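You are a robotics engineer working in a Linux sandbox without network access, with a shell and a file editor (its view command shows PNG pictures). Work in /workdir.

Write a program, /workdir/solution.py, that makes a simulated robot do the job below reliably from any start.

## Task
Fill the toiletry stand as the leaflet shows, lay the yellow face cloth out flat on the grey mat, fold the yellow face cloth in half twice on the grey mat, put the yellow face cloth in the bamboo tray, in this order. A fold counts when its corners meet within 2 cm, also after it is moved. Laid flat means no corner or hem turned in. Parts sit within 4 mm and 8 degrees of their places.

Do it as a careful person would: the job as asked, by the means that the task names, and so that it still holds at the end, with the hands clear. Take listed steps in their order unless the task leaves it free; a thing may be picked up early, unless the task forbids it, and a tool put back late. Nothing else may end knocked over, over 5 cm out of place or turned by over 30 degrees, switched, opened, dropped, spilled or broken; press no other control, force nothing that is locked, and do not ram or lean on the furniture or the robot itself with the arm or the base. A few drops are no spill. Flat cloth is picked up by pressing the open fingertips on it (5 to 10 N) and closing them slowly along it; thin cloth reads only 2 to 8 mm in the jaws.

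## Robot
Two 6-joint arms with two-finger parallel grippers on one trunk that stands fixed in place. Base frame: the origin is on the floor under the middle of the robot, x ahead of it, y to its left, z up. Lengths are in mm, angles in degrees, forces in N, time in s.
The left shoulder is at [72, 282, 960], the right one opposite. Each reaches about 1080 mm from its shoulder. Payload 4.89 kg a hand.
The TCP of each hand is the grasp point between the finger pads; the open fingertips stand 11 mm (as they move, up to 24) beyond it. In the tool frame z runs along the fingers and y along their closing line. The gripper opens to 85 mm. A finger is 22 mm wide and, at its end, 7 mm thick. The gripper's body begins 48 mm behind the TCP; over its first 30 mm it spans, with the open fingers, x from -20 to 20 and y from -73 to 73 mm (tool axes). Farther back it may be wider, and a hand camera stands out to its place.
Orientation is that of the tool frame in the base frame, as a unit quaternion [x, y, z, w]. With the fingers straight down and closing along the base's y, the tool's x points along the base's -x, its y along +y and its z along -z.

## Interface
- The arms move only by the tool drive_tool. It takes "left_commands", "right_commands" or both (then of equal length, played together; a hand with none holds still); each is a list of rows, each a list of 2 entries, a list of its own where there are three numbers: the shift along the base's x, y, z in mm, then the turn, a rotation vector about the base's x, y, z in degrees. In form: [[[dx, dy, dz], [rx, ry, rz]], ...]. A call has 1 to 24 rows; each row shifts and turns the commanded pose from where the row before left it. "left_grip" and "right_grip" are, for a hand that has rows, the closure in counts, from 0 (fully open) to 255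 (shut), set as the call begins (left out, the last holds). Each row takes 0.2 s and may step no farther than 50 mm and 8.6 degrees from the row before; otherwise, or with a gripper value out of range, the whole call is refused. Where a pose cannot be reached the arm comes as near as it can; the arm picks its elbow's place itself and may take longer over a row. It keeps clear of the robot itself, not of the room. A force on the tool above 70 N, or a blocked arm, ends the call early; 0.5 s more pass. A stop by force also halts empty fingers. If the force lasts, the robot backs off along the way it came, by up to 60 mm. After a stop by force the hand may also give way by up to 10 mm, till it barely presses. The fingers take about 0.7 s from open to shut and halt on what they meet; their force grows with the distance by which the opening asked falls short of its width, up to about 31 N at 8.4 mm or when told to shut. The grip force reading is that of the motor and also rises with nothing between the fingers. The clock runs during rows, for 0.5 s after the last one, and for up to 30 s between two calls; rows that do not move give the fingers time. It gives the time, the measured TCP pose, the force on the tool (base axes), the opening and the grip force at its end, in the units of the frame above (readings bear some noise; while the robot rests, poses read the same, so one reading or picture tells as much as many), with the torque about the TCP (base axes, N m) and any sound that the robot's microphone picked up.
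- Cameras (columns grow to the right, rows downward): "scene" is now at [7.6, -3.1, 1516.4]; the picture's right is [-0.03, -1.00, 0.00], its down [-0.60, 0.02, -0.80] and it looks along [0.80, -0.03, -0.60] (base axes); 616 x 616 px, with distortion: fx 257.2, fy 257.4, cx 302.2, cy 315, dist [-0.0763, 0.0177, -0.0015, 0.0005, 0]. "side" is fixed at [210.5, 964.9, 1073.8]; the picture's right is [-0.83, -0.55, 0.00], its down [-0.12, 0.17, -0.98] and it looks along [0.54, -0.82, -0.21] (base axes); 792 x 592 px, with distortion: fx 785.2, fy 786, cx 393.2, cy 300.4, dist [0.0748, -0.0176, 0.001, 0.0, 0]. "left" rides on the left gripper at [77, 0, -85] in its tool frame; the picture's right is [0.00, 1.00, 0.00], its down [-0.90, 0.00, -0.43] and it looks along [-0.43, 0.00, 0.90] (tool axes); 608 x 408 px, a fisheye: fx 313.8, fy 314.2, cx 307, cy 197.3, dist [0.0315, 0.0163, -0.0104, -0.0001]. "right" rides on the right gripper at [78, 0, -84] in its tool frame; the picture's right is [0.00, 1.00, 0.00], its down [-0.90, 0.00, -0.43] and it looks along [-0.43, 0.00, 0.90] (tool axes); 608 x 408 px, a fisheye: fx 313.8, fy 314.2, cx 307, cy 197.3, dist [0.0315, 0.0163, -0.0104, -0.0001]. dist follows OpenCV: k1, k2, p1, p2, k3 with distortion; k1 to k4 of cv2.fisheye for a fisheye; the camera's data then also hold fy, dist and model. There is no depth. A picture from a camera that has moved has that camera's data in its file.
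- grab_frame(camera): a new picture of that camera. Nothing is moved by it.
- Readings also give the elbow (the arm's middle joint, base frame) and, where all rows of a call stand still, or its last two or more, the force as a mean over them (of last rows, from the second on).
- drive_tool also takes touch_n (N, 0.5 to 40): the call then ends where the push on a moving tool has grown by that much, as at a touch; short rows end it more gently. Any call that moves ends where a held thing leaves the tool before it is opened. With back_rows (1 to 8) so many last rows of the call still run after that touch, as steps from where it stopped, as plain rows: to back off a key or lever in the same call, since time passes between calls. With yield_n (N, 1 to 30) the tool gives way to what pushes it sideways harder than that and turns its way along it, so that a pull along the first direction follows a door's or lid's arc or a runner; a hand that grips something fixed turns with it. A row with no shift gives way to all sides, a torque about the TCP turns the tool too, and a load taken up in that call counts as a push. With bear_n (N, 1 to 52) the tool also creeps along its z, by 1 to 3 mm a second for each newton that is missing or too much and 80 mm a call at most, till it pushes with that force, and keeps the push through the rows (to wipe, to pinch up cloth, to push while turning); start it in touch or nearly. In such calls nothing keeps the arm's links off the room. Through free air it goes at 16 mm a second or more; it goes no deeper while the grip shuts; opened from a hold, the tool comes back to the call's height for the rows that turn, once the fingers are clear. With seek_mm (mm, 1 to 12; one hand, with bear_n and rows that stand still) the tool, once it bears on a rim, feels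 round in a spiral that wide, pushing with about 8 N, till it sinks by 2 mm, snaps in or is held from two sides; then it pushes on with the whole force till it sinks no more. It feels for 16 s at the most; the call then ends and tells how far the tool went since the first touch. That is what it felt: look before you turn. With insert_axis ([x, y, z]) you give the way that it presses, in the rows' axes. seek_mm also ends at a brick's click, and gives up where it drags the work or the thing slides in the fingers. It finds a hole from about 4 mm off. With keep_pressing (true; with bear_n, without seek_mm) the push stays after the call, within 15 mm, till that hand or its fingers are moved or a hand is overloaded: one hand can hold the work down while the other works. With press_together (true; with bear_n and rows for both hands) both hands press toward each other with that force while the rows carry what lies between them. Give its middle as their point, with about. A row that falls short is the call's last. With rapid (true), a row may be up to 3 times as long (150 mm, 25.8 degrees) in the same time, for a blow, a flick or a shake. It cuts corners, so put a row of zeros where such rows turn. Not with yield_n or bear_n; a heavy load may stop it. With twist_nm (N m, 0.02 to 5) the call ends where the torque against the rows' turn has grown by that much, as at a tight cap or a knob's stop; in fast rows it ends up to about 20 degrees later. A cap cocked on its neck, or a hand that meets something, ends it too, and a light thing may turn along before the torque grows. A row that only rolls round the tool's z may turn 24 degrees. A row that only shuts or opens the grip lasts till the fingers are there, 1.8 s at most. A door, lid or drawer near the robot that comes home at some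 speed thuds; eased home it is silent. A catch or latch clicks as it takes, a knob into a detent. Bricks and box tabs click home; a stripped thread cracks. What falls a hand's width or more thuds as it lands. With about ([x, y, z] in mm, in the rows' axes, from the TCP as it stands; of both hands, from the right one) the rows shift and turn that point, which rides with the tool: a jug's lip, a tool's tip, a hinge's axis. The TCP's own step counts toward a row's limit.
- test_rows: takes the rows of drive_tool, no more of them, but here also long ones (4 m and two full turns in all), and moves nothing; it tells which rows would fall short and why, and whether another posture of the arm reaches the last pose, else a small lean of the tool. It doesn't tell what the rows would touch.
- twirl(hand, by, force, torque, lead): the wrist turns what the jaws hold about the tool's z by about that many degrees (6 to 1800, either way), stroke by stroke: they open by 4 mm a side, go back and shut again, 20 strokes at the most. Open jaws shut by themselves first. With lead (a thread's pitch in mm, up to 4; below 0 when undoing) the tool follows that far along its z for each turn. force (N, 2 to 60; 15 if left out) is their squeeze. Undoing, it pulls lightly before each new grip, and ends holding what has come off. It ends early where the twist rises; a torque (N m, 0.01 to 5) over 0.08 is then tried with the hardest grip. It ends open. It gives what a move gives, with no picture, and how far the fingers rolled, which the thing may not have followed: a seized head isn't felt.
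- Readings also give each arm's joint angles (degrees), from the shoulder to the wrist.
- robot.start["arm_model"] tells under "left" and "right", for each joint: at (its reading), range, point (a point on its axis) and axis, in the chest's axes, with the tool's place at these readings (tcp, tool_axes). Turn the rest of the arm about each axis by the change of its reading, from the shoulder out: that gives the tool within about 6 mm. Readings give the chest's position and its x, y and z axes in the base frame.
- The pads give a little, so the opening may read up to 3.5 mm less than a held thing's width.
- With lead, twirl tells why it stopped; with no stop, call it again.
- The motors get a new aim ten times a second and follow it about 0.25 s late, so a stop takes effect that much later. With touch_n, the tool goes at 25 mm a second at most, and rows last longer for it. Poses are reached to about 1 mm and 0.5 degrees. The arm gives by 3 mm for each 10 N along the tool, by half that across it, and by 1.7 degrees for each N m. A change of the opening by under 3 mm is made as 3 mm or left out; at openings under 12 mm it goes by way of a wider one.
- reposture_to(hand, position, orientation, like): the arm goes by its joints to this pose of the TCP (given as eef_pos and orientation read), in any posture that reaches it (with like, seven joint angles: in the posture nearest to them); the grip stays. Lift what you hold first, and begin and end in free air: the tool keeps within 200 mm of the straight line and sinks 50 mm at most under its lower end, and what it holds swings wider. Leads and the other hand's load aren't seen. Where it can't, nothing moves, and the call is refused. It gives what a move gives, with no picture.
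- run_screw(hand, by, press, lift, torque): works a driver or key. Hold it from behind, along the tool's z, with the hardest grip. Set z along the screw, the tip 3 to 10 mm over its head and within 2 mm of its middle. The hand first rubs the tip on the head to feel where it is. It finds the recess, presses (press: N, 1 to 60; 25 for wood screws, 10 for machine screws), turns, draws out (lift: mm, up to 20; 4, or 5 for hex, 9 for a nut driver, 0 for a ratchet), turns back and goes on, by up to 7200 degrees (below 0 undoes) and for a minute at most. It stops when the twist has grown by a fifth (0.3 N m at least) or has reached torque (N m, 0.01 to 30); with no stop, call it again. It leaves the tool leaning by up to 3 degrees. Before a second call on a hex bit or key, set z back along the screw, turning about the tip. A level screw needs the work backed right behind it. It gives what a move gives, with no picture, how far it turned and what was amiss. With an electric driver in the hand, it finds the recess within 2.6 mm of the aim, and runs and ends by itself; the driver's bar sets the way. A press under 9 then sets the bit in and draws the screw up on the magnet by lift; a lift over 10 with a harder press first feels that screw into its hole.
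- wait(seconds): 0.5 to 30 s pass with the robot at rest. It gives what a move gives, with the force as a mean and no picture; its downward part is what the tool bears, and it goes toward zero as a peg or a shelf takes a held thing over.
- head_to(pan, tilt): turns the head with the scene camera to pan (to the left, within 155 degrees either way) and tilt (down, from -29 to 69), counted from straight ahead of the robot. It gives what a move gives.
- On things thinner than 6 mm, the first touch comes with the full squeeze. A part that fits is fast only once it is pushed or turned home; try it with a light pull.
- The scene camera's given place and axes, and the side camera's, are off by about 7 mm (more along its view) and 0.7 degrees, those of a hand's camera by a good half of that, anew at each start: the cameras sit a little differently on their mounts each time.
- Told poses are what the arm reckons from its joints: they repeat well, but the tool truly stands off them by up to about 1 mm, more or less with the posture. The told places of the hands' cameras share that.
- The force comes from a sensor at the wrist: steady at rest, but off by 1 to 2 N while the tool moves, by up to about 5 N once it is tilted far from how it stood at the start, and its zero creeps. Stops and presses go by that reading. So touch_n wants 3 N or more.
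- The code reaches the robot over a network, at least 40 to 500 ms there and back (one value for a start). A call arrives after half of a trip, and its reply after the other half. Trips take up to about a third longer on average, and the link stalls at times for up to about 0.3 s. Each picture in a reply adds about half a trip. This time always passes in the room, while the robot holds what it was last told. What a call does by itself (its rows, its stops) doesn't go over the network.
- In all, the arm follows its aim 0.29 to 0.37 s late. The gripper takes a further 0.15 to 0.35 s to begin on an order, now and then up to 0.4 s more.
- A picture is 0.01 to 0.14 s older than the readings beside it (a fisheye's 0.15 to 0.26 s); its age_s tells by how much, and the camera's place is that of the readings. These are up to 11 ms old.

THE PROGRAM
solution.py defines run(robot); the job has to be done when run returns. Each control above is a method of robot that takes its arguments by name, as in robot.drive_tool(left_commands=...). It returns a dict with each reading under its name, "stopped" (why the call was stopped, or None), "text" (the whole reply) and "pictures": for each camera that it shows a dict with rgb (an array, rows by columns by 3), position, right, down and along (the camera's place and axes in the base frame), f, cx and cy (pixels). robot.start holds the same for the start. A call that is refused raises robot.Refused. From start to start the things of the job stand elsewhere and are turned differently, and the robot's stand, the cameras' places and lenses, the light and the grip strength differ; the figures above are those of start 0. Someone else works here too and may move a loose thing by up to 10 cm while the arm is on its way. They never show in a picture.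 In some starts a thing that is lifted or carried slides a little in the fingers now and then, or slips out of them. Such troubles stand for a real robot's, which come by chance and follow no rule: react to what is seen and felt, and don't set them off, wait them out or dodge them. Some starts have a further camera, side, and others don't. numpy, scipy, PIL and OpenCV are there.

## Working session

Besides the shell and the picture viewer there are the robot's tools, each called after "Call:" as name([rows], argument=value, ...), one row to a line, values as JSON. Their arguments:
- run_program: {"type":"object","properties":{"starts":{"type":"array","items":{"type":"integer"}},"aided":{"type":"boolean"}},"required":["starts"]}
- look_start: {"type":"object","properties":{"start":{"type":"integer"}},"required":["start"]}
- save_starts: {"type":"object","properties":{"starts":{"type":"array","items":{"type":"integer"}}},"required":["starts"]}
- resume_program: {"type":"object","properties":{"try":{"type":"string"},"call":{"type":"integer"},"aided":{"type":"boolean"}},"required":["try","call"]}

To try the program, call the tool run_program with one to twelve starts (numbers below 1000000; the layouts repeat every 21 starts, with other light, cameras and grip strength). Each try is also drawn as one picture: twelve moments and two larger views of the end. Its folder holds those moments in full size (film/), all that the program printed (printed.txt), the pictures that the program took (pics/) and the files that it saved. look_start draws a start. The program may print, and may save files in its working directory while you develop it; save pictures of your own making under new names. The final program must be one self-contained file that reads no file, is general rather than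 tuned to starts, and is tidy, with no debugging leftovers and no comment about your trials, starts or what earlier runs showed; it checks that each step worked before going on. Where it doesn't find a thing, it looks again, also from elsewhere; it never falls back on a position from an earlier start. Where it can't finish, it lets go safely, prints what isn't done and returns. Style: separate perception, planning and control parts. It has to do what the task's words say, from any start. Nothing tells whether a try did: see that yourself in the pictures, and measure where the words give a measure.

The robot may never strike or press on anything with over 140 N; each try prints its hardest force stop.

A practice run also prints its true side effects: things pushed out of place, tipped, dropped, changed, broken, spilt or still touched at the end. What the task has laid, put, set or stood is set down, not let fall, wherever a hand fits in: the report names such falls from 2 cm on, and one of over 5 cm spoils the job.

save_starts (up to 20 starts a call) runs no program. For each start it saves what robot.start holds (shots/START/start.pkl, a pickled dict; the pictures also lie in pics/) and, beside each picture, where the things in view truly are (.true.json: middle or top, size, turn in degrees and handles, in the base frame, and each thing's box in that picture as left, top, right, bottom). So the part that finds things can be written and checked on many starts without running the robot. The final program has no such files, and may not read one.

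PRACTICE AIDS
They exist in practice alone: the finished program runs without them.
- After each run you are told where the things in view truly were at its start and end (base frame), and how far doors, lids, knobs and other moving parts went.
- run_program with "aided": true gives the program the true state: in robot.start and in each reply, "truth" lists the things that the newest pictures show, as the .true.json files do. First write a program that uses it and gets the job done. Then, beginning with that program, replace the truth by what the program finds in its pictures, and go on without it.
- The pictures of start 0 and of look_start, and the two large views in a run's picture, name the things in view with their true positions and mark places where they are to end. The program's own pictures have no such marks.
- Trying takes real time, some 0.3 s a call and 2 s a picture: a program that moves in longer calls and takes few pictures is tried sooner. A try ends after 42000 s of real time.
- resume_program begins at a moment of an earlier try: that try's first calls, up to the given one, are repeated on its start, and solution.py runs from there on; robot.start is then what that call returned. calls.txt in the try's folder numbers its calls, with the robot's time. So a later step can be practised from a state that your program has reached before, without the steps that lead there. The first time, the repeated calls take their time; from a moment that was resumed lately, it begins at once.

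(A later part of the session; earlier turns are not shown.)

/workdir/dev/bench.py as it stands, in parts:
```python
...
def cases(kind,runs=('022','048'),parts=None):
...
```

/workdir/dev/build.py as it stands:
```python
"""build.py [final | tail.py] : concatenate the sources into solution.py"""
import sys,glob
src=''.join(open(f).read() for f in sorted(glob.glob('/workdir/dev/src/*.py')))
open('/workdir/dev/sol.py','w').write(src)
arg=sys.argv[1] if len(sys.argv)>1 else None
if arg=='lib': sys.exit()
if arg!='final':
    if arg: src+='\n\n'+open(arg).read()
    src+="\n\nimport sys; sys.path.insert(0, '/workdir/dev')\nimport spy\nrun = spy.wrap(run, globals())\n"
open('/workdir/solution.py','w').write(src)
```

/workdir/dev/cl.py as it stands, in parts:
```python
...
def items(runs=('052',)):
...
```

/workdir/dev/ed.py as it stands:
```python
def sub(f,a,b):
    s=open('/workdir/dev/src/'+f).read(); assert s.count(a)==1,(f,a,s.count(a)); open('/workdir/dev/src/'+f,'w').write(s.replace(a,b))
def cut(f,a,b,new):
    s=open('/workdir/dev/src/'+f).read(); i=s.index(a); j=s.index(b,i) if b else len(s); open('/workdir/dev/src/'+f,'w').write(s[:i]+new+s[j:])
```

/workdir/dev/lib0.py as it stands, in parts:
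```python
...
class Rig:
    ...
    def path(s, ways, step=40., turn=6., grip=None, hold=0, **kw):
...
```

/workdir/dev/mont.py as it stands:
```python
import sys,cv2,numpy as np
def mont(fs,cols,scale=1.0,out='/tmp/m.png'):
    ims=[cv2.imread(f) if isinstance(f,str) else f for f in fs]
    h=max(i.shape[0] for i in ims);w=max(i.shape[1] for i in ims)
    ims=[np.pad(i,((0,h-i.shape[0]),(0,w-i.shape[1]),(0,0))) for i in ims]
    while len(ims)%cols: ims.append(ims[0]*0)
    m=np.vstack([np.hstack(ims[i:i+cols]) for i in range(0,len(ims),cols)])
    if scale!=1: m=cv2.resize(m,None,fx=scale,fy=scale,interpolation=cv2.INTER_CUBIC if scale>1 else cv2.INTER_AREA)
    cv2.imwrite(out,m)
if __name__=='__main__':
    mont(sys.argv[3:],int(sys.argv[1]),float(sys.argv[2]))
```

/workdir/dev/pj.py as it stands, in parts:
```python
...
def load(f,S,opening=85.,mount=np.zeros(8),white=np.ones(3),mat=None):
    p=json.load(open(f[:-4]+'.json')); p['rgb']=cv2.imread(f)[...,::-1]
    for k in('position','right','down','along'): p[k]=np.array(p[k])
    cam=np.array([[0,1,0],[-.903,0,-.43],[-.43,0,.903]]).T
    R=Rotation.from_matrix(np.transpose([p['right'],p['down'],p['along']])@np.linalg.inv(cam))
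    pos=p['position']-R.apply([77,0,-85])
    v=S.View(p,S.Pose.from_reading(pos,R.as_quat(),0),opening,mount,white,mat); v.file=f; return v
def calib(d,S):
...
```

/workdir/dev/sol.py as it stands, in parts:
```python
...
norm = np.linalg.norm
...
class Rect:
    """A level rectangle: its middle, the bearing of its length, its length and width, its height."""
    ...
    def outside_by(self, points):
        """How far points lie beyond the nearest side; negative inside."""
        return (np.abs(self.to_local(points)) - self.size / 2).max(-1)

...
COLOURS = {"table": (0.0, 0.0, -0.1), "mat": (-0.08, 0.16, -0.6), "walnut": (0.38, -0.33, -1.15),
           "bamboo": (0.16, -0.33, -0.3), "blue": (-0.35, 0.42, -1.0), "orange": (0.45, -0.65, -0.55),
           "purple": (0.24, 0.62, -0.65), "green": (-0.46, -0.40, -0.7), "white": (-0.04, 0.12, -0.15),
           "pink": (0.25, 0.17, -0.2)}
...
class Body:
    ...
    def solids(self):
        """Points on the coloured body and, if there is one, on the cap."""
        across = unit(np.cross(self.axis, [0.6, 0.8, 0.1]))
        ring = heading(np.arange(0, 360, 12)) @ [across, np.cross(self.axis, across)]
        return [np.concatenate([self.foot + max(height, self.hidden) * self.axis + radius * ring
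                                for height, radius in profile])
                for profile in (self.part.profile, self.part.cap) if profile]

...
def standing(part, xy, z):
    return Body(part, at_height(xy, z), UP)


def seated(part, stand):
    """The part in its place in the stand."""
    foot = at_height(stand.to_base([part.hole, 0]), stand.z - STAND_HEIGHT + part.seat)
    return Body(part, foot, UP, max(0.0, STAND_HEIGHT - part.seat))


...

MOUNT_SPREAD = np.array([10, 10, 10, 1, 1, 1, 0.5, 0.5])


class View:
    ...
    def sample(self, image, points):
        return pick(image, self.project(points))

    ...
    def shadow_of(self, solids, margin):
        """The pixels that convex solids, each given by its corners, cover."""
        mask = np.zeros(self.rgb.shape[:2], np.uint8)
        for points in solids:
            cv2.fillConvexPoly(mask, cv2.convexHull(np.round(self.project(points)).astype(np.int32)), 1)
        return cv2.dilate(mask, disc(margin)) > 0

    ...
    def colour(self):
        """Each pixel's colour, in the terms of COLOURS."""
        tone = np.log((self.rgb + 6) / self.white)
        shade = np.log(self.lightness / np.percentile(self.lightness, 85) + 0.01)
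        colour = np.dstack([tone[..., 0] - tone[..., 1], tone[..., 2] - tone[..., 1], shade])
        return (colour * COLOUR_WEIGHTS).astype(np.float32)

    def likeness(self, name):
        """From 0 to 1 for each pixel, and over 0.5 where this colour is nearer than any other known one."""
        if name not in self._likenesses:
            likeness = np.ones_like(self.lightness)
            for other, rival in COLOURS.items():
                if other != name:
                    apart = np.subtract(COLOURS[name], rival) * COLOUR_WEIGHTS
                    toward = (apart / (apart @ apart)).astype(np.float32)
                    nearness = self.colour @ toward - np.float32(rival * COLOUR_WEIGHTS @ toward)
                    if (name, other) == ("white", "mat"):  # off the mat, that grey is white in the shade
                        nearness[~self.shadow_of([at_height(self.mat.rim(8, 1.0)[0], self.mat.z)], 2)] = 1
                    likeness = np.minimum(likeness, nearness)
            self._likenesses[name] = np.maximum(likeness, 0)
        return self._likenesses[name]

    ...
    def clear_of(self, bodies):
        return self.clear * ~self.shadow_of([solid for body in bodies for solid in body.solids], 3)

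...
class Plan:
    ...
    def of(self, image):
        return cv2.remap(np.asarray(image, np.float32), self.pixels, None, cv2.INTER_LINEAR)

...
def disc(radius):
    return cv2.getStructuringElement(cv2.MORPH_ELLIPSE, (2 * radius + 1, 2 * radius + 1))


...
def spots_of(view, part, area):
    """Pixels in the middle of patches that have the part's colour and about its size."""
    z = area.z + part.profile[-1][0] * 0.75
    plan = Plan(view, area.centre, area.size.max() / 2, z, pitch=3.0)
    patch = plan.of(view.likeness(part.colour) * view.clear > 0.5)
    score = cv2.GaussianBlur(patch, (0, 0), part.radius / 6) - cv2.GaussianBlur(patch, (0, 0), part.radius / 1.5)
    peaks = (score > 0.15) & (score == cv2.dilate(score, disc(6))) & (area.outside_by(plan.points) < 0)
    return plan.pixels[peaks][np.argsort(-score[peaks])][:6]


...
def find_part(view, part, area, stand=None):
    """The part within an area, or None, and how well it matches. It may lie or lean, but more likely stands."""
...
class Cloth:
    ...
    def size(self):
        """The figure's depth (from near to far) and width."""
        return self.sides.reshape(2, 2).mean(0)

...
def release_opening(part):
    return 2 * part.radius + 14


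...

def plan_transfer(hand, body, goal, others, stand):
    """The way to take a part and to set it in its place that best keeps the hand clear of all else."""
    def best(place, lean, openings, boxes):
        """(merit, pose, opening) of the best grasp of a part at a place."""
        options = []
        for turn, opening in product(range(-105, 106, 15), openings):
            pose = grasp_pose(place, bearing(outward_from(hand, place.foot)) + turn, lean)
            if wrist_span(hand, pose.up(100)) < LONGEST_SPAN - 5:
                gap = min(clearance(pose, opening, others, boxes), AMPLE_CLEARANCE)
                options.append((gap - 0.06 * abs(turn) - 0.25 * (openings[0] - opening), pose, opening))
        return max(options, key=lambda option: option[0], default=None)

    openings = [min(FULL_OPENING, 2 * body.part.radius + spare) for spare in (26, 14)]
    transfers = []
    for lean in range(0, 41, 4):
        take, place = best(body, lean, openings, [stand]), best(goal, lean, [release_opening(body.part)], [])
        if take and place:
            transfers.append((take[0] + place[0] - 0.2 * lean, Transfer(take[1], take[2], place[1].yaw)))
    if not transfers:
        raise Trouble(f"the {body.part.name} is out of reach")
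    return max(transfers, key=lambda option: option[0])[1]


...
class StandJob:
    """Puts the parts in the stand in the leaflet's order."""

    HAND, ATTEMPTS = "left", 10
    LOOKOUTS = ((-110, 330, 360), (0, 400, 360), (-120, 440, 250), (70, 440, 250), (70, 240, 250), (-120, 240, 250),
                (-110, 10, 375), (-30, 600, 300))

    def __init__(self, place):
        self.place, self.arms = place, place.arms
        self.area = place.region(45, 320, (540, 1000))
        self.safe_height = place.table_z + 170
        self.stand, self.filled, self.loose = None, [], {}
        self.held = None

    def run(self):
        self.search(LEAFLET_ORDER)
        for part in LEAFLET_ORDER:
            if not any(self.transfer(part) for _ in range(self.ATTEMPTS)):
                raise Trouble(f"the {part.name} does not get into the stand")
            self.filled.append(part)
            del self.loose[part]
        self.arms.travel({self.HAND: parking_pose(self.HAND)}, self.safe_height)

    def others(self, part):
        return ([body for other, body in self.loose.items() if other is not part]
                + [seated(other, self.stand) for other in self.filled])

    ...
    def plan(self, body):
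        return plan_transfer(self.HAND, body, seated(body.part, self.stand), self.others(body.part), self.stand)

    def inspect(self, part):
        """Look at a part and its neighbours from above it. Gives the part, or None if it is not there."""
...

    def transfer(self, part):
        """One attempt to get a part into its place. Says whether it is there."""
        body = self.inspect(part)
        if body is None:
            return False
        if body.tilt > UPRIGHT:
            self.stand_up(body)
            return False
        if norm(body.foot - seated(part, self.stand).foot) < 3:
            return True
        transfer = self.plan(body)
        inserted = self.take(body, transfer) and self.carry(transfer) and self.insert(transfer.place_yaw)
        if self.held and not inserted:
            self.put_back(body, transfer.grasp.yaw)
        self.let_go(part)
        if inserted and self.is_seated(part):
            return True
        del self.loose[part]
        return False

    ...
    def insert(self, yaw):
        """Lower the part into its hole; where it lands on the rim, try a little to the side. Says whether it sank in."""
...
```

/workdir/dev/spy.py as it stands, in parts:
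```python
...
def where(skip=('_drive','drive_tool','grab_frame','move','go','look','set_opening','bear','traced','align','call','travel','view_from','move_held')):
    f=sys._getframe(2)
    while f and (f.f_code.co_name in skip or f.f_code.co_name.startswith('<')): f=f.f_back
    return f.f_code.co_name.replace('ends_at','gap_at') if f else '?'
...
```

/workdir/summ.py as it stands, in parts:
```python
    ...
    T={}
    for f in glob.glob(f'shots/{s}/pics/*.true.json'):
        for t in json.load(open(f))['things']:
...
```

```bash
cd /workdir/dev; cat > sm.py <<'EOF'
"""sm.py cam starts... : start pictures side by side"""
import sys,cv2,json,numpy as np
from mont import mont
ims=[]
for s in sys.argv[2:]:
    f=f'/workdir/shots/{s}/pics/000_{sys.argv[1]}.png'; im=cv2.imread(f)
    if sys.argv[1]=='scene':
        B=np.array([t['box'] for t in json.load(open(f[:-4]+'.true.json'))['things'] if 'box' in t]); cx,cy=(B[:,0].min()+B[:,2].max())//2,(B[:,1].min()+B[:,3].max())//2
        im=im[max(0,cy-60):cy+60,max(0,cx-150):cx+150].copy()
    else: im=cv2.resize(im,None,fx=.5,fy=.5,interpolation=cv2.INTER_AREA)
    cv2.putText(im,s,(3,14),0,.5,(0,0,255),1); ims.append(im)
mont(ims,5)
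EOF
python3 sm.py scene $(seq 0 29) $(seq 1000 1019)
```

```text
(no output)
```

View /tmp/m.png

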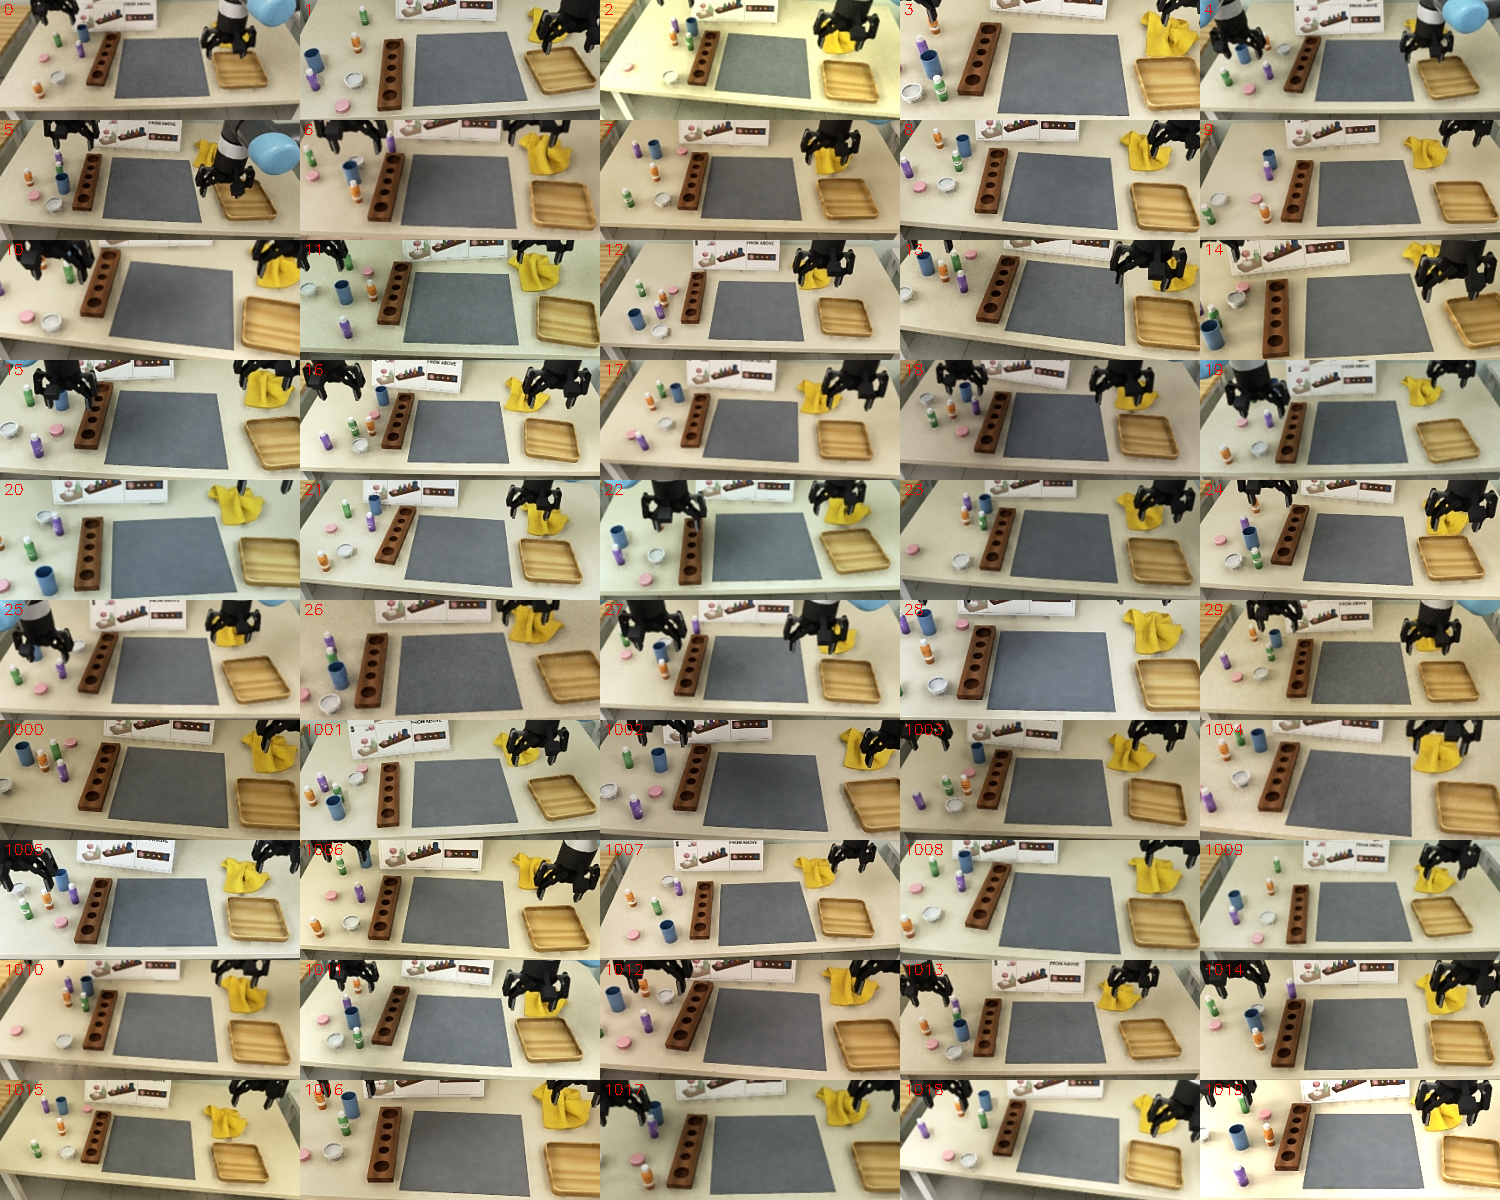

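```bash
cd /workdir/dev; cat > ex.py <<'EOF'
"""exposure of the hands' cameras at the table, per saved start"""
import glob,json,numpy as np,sol as S,pj,sys
rows=[]
for d in sorted(glob.glob('/workdir/shots/*'),key=lambda d:int(d.split('/')[-1])):
    T={t['name']:t for t in json.load(open(d+'/pics/000_scene.true.json'))['things']}
    m=np.array(T['grey mat']['top'][:2]); r=[int(d.split('/')[-1])]
    P=np.array([[m[0]+x,m[1]+y,740] for x in range(-190,260,20) for y in range(-480,520,20) if max(abs(x),abs(y))>185],float)
    for h in S.HANDS:
        v=pj.load(d+f'/pics/000_{h}.png',S); ok=v.sample(v.clear,P)>.9
        c=np.stack([v.sample(v.rgb[...,i],P) for i in range(3)],-1)[ok]
        r+=[*np.median(c,0),100*(c.max(1)>245).mean()] if len(c)>30 else [0]*4
    rows.append(r)
R=np.array(rows).round().astype(int); np.save('/tmp/ex.npy',R)
print(len(R))
for name,k in (('left clip',-R[:,4]),('right clip',-R[:,8]),('left dark',np.where(R[:,2],R[:,2],999)),('right dark',np.where(R[:,6],R[:,6],999))):
    print(name,R[np.argsort(k)[:7 if 'clip' in name else 3]].tolist())
EOF
python3 ex.py; python3 sm.py left 2 $(seq 1001 1019)
```

```text
60
left clip [[21, 254, 254, 240, 82, 193, 166, 116, 0], [1008, 254, 254, 221, 73, 166, 148, 102, 0], [30, 245, 240, 209, 49, 191, 166, 109, 0], [16, 243, 226, 176, 48, 204, 188, 132, 0], [1001, 239, 216, 181, 48, 241, 227, 180, 48], [35, 242, 232, 198, 45, 213, 180, 122, 5], [1005, 225, 211, 173, 28, 181, 180, 135, 0]]
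right clip [[1001, 239, 216, 181, 48, 241, 227, 180, 48], [14, 184, 168, 125, 0, 229, 213, 160, 39], [26, 169, 155, 140, 0, 234, 210, 163, 33], [0, 157, 140, 115, 0, 232, 210, 169, 29], [34, 210, 214, 194, 0, 225, 210, 173, 17], [1, 214, 206, 180, 1, 224, 205, 163, 14], [33, 186, 164, 128, 9, 202, 176, 123, 13]]
left dark [[1000, 146, 134, 104, 0, 176, 149, 102, 0], [0, 157, 140, 115, 0, 232, 210, 169, 29], [18, 162, 147, 113, 0, 179, 154, 120, 0]]
right dark [[11, 182, 172, 134, 0, 143, 121, 77, 0], [7, 218, 202, 166, 0, 159, 132, 91, 0], [23, 214, 199, 167, 0, 160, 133, 77, 0]]
```

View /tmp/m.png

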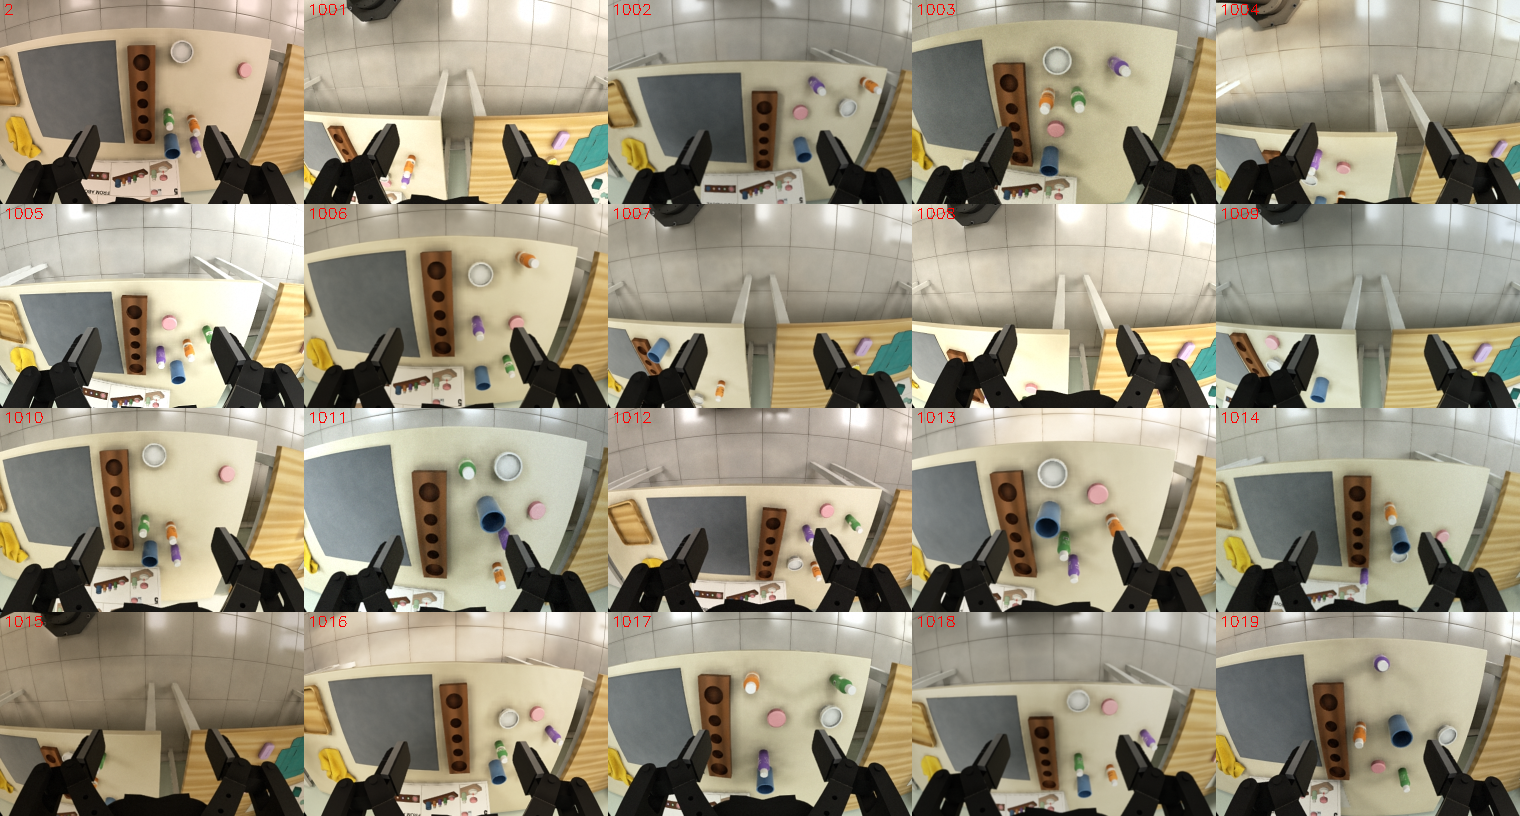

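```bash
cd /workdir/dev; cat tail_stand.py; cat > gl.py <<'EOF'
import sol as S,pj,bench,numpy as np,collections
np.set_printoptions(precision=2,suppress=True,linewidth=160)
D=collections.defaultdict(list)
def add(v,b,others=()):
    ins=S.cv2.erode(v.shadow_of(b.solids[:1],0).astype(np.uint8),S.disc(3))>0
    ins&=~v.shadow_of(b.solids[1:],3)&(v.clear_of(others)>.5)
    D[b.part.colour].append(np.c_[v.rgb[ins].max(1),v.colour[ins]/S.COLOUR_WEIGHTS,v.likeness(b.part.colour)[ins]>.5])
    return (v.likeness(b.part.colour)[ins]>.5).mean()
F=collections.defaultdict(list)
for v,b,o in bench.cases('inspect',('022','048','051','052','070','071')): F[b.part.colour].append((round(float(add(v,b,o)),2),v.file[14:-12]))
for k,f in F.items(): print(k,len(f),sorted(f)[:3],'median',np.median([x for x,_ in f]))
mat,mount,white,L,R=pj.calib('/workdir/runs/080_start114',S)
for f in L[13:30]:
    v=pj.load(f,S,85,mount['left'],white['left'],mat)
    for p,xy in((S.LOTION,[641,253]),(S.SHAMPOO,[641,448])): add(v,S.standing(p,xy,740))
for k,d in D.items():
    d=np.concatenate(d); print(k,S.COLOURS[k])
    for a,b in((0,120),(120,170),(170,210),(210,235),(235,248),(248,256)):
        s=d[(d[:,0]>=a)&(d[:,0]<b)]
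        if len(s)>150: print('   ',a,len(s),np.median(s[:,1:4],0),s[:,4].mean().round(2))
EOF
python3 gl.py 2>&1 | grep -v -i "warn\|ret = \|return"
```

```text
def run(robot):
    place = Workplace(Arms(robot))
    StandJob(place).run()
    print('DONE')
blue 56 [(0.54, '048_start36/v045'), (0.62, '051_start21/v047'), (0.64, '070_start61/v037')] median 0.755
orange 52 [(0.27, '071_start88/v058'), (0.34, '071_start92/v059'), (0.36, '022_start7/v061')] median 0.44
purple 54 [(0.48, '048_start21/v073'), (0.49, '022_start11/v073'), (0.49, '071_start88/v079')] median 0.64
green 52 [(0.44, '022_start7/v097'), (0.47, '071_start94/v100'), (0.5, '051_start30/v096')] median 0.64
white 54 [(0.98, '022_start11/v109'), (0.98, '048_start22/v109'), (0.98, '051_start22/v113')] median 1.0
pink 58 [(0.95, '071_start94/v152'), (0.96, '071_start94/v142'), (0.97, '071_start88/v142')] median 1.0
blue (-0.35, 0.42, -1.0)
    0 248282 [-0.52  0.53 -1.91] 0.96
    120 99815 [-0.12  0.21 -0.36] 0.29
    170 14299 [-0.08  0.17 -0.22] 0.14
    210 645 [-0.04  0.12 -0.13] 0.03
orange (0.45, -0.65, -0.55)
    120 7354 [ 0.32 -0.33 -0.44] 0.35
    170 31556 [ 0.34 -0.38 -0.36] 0.41
    210 19087 [ 0.36 -0.48 -0.32] 0.51
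    235 3252 [ 0.16 -0.31 -0.14] 0.3
    248 3692 [ 0.07 -0.27 -0.05] 0.16
purple (0.24, 0.62, -0.65)
    0 6039 [ 0.23  0.67 -0.61] 0.8
    120 44556 [ 0.17  0.53 -0.42] 0.68
    170 10589 [ 0.14  0.42 -0.23] 0.54
    210 340 [ 0.07  0.27 -0.03] 0.04
green (-0.46, -0.4, -0.7)
    0 12819 [-0.49 -0.41 -0.8 ] 0.92
    120 49523 [-0.3  -0.29 -0.55] 0.71
    170 8931 [-0.16 -0.14 -0.25] 0.23
    210 1130 [-0.07 -0.   -0.04] 0.06
white (-0.04, 0.12, -0.15)
    0 10405 [-0.05  0.12 -0.5 ] 1.0
    120 91175 [-0.05  0.12 -0.29] 1.0
    170 108568 [-0.05  0.13 -0.03] 0.99
    210 39996 [-0.05  0.13  0.04] 0.99
    235 6336 [-0.04  0.12  0.04] 1.0
    248 1534 [-0.04  0.13  0.13] 1.0
pink (0.25, 0.17, -0.2)
    0 289 [ 0.4   0.1  -0.85] 0.99
    120 7591 [ 0.31  0.16 -0.39] 1.0
    170 77233 [ 0.27  0.18 -0.13] 1.0
    210 59132 [ 0.24  0.17 -0.1 ] 1.0
    235 7215 [ 0.23  0.16 -0.12] 0.98
    248 5112 [ 0.22  0.16 -0.04] 0.96
```

```bash
cd /workdir/dev; cp sol.py sol_old.py; cat > /tmp/e.py <<'EOF'
import sys; sys.path.insert(0,'/workdir/dev')
from ed import *
sub('20_view.py','''            self._likenesses[name] = np.maximum(likeness, 0)
''','''            if name == "orange":  # where its red is overexposed, it fades to the colour of bamboo
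                likeness = np.maximum(likeness, self.likeness("bamboo") * (self.rgb[..., 0] > OVEREXPOSED))
            self._likenesses[name] = np.maximum(likeness, 0)
''')
sub('20_view.py','''MOUNT_SPREAD = np.array([10, 10, 10, 1, 1, 1, 0.5, 0.5])
''','''MOUNT_SPREAD = np.array([10, 10, 10, 1, 1, 1, 0.5, 0.5])
OVEREXPOSED = 230
''')
sub('30_plan_parts.py','''def plan_transfer(hand, body, goal, others, stand):
    """The way to take a part and to set it in its place that best keeps the hand clear of all else."""
    def best(place, lean, openings, boxes):''','''def plan_transfer(hand, body, goal, others, stand, liked_turn):
    """The way to take a part and to set it in its place that best keeps the hand clear of all else.
    Where there is room, the hand takes it turned by the liked angle from the arm's direction."""
    def best(place, lean, openings, boxes, liked=0):''')
sub('30_plan_parts.py','gap - 0.06 * abs(turn) -','gap - 0.06 * abs(turn - liked) -')
sub('30_plan_parts.py','''        take, place = best(body, lean, openings, [stand]), best(goal, lean, [release_opening(body.part)], [])
''','''        take = best(body, lean, openings, [stand], liked_turn)
        place = best(goal, lean, [release_opening(body.part)], [])
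''')
sub('52_stand.py','''    HAND, ATTEMPTS = "left", 10
''','''    HAND = "left"
    TURNS = (0, 0, 60, -60, 0, 30, -30, 90, -90, 0)   # of the hand in each attempt, to see the part from other sides
''')
sub('52_stand.py','''        self.held = None

    def run''','''        self.held, self.turn = None, 0

    def run''')
sub('52_stand.py','any(self.transfer(part) for _ in range(self.ATTEMPTS))','any(self.transfer(part, turn) for turn in self.TURNS)')
sub('52_stand.py','self.others(body.part), self.stand)\n\n    def inspect','self.others(body.part), self.stand, self.turn)\n\n    def inspect')
sub('52_stand.py','''    def transfer(self, part):
        """One attempt to get a part into its place. Says whether it is there."""
''','''    def transfer(self, part, turn):
        """One attempt to get a part into its place. Says whether it is there."""
        self.turn = turn
''')
EOF
python3 /tmp/e.py; python3 build.py lib; awk 'length>123' sol.py; grep -n "plan_transfer\|\.transfer(" sol.py tail_*.py
python3 - <<'EOF'
import sol as S,sol_old as O,pj,numpy as np,time
np.set_printoptions(precision=1,suppress=True,linewidth=160)
mat,mount,white,L,R=pj.calib('/workdir/runs/080_start114',S)
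for f in L[:5]+L[13:26]:
    r=[]
    for M in (O,S):
        v=pj.load(f,M,85,mount['left'],white['left'],mat); t=time.time()
        area=M.Rect(mat.centre+[45,320],0.,np.array([540.,1000]),740.)
        b,q=M.find_part(v,M.LOTION,area); r+=[b and (b.foot,round(b.tilt)),round(q,2),round(time.time()-t,1),'|']
    print(f[-12:],v.hand_pose.pos.round(),*r)
EOF
```

```text
sol.py:1086:def plan_transfer(hand, body, goal, others, stand, liked_turn):
sol.py:1598:            if not any(self.transfer(part, turn) for turn in self.TURNS):
sol.py:1629:        return plan_transfer(self.HAND, body, seated(body.part, self.stand), self.others(body.part), self.stand, self.turn)
045_left.png [ 675.  229. 1102.] None 0.0 0.0 | None 0.34 0.9 |
047_left.png [ 785.  300. 1102.] None 0.41 0.7 | None 0.31 0.8 |
050_left.png [666. 338. 992.] None 0.26 0.9 | (array([642. , 252.3, 740. ]), 0) 0.72 0.8 |
053_left.png [855. 339. 991.] None 0.2 0.5 | None 0.2 0.7 |
055_left.png [855. 139. 993.] None 0.16 0.2 | None 0.16 0.2 |
087_left.png [641. 252. 899.] None 0.47 0.8 | (array([641.3, 252.1, 740. ]), 0) 0.73 0.8 |
089_left.png [ 676.  229. 1102.] None 0.0 0.0 | None 0.34 0.7 |
092_left.png [ 785.  299. 1102.] None 0.44 0.5 | None 0.3 0.8 |
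094_left.png [665. 338. 992.] None 0.23 0.8 | (array([641.9, 252. , 740. ]), 0) 0.74 0.8 |
097_left.png [855. 339. 992.] None 0.2 0.5 | None 0.2 0.4 |
099_left.png [856. 139. 992.] None 0.19 0.2 | None 0.19 0.3 |
101_left.png [665. 139. 992.] (array([641.3, 251.8, 740. ]), 0) 0.89 0.3 | (array([641.3, 251.8, 740. ]), 0) 0.89 0.3 |
104_left.png [641. 251. 899.] None 0.48 0.9 | (array([641.3, 251.9, 740. ]), 0) 0.74 0.8 |
106_left.png [ 676.  229. 1102.] None 0.0 0.0 | None 0.3 0.8 |
108_left.png [ 785.  299. 1101.] None 0.32 0.7 | None 0.31 0.9 |
111_left.png [665. 339. 992.] None 0.27 0.9 | (array([641.7, 252.4, 740. ]), 0) 0.72 0.9 |
113_left.png [855. 339. 992.] None 0.21 0.5 | None 0.21 0.5 |
115_left.png [855. 139. 991.] None 0.14 0.2 | None 0.14 0.2 |
```

```bash
cd /workdir/dev; cat > /tmp/r.py <<'EOF'
import sys; sys.path.insert(0,'/workdir/dev')
import sol as S,sol_old as O,spy,glob,numpy as np
np.set_printoptions(precision=1,suppress=True,linewidth=160)
n=0;D=[]
for r in ('022','048','051','052','070','071'):
  for f in sorted(glob.glob(f'/workdir/runs/{r}_*/v*_search.pkl')+glob.glob(f'/workdir/runs/{r}_*/v0[3-6]*_inspect.pkl')):
    v=spy.load(f,S)
    if ((v.likeness('bamboo')>.5)&(v.rgb[...,0]>230)).sum()<20 or 'lotion bottle' not in v.known: continue
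    n+=1; R=[]
    for M in (O,S):
        v=spy.load(f,M); b,q=M.find_part(v,M.LOTION,M.Rect(v.mat.centre+[45,320],0.,np.array([540.,1000]),740.))
        R.append((q,np.linalg.norm(b.middle-v.known['lotion bottle']['centre']) if b else -1))
    D.append(R)
    if R[1][0]<R[0][0]-.05 and R[0][1]>=0 or R[1][1]>5: print(f[14:],np.round(R,2).tolist())
D=np.array(D); print(n,(D[:,:,1]>=0).sum(0),D[:,:,0].mean(0).round(3).tolist())
EOF
python3 /tmp/r.py; python3 build.py tail_stand.py
```

```text
022_start6/v037_search.pkl [[0.84, 6.31], [0.78, 0.58]]
048_start21/v133_search.pkl [[0.58, 8.66], [0.58, 8.66]]
048_start21/v137_search.pkl [[0.6, 8.89], [0.6, 8.89]]
048_start21/v139_search.pkl [[0.75, 10.31], [0.75, 9.8]]
048_start35/v111_search.pkl [[0.66, 6.56], [0.66, 6.56]]
048_start38/v102_search.pkl [[0.69, 7.67], [0.69, 7.67]]
048_start38/v104_search.pkl [[0.66, 6.82], [0.66, 6.82]]
048_start38/v108_search.pkl [[0.72, 7.86], [0.72, 7.86]]
048_start38/v120_search.pkl [[0.61, 6.78], [0.61, 6.78]]
048_start38/v124_search.pkl [[0.67, 7.66], [0.67, 7.66]]
048_start38/v130_search.pkl [[0.68, 7.46], [0.68, 7.46]]
071_start89/v035_search.pkl [[0.68, 1.54], [0.28, -1.0]]
071_start94/v148_search.pkl [[0.65, 8.48], [0.64, 8.39]]
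75 [60 61] [0.669, 0.69]
```

```bash
cd /workdir/dev; python3 - <<'EOF'
import sol as S,sol_old as O,spy,numpy as np,cv2
from mont import mont
f='/workdir/runs/071_start89/v035_search.pkl'; ims=[]
for M in (O,S):
    v=spy.load(f,M); im=v.picture['rgb'][...,::-1].copy(); im[v.likeness('orange')>.5]=(0,0,255)
    for i,s in enumerate(M.spots_of(v,M.LOTION,M.Rect(v.mat.centre+[45,320],0.,np.array([540.,1000]),740.))): cv2.putText(im,str(i),tuple(s.astype(int)),0,.5,(255,0,0),2)
    ims.append(im)
mont(ims,2)
EOF
```

```text
(no output)
```

View /tmp/m.png

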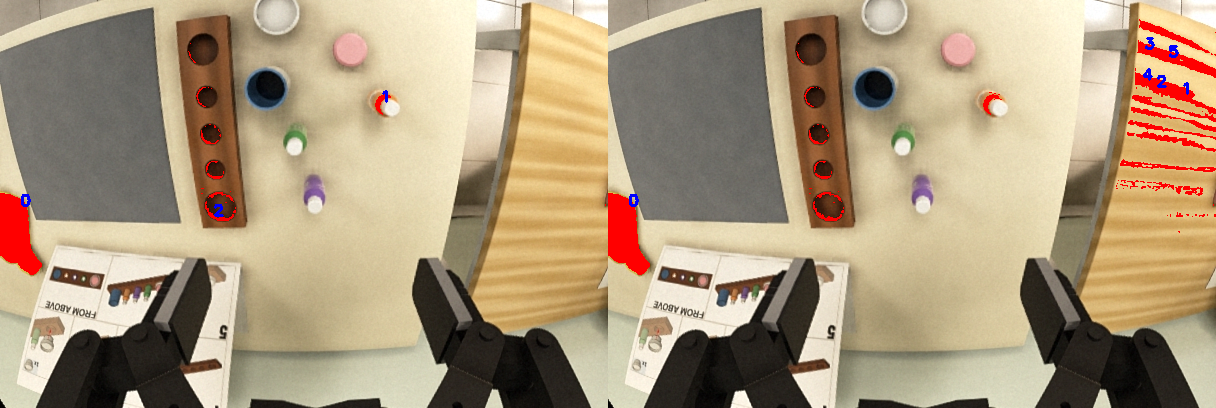

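```bash
cd /workdir/dev; cat > /tmp/e.py <<'EOF'
import sys; sys.path.insert(0,'/workdir/dev')
from ed import *
sub('22_parts.py','''    """Pixels in the middle of patches that have the part's colour and about its size."""''','''    """Pixels in the middle of patches that have the part's colour and about its size, and are not grain in pale wood."""''')
sub('22_parts.py','''    peaks = (score > 0.15) & (score == cv2.dilate(score, disc(6))) & (area.outside_by(plan.points) < 0)
''','''    on_wood = cv2.GaussianBlur(plan.of(view.likeness("bamboo") > 0.5), (0, 0), 10) > 0.4
    peaks = (score > 0.15) & (score == cv2.dilate(score, disc(6))) & (area.outside_by(plan.points) < 0) & ~on_wood
''')
sub('52_stand.py','''        return plan_transfer(self.HAND, body, seated(body.part, self.stand), self.others(body.part), self.stand, self.turn)
''','''        goal = seated(body.part, self.stand)
        return plan_transfer(self.HAND, body, goal, self.others(body.part), self.stand, self.turn)
''')
EOF
python3 /tmp/e.py; python3 build.py tail_stand.py; awk 'length>123' sol.py; python3 /tmp/r.py | grep -v 048_
```

```text
022_start6/v037_search.pkl [[0.84, 6.31], [0.78, 0.58]]
071_start94/v148_search.pkl [[0.65, 8.48], [0.64, 8.39]]
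75 [60 62] [0.669, 0.688]
```

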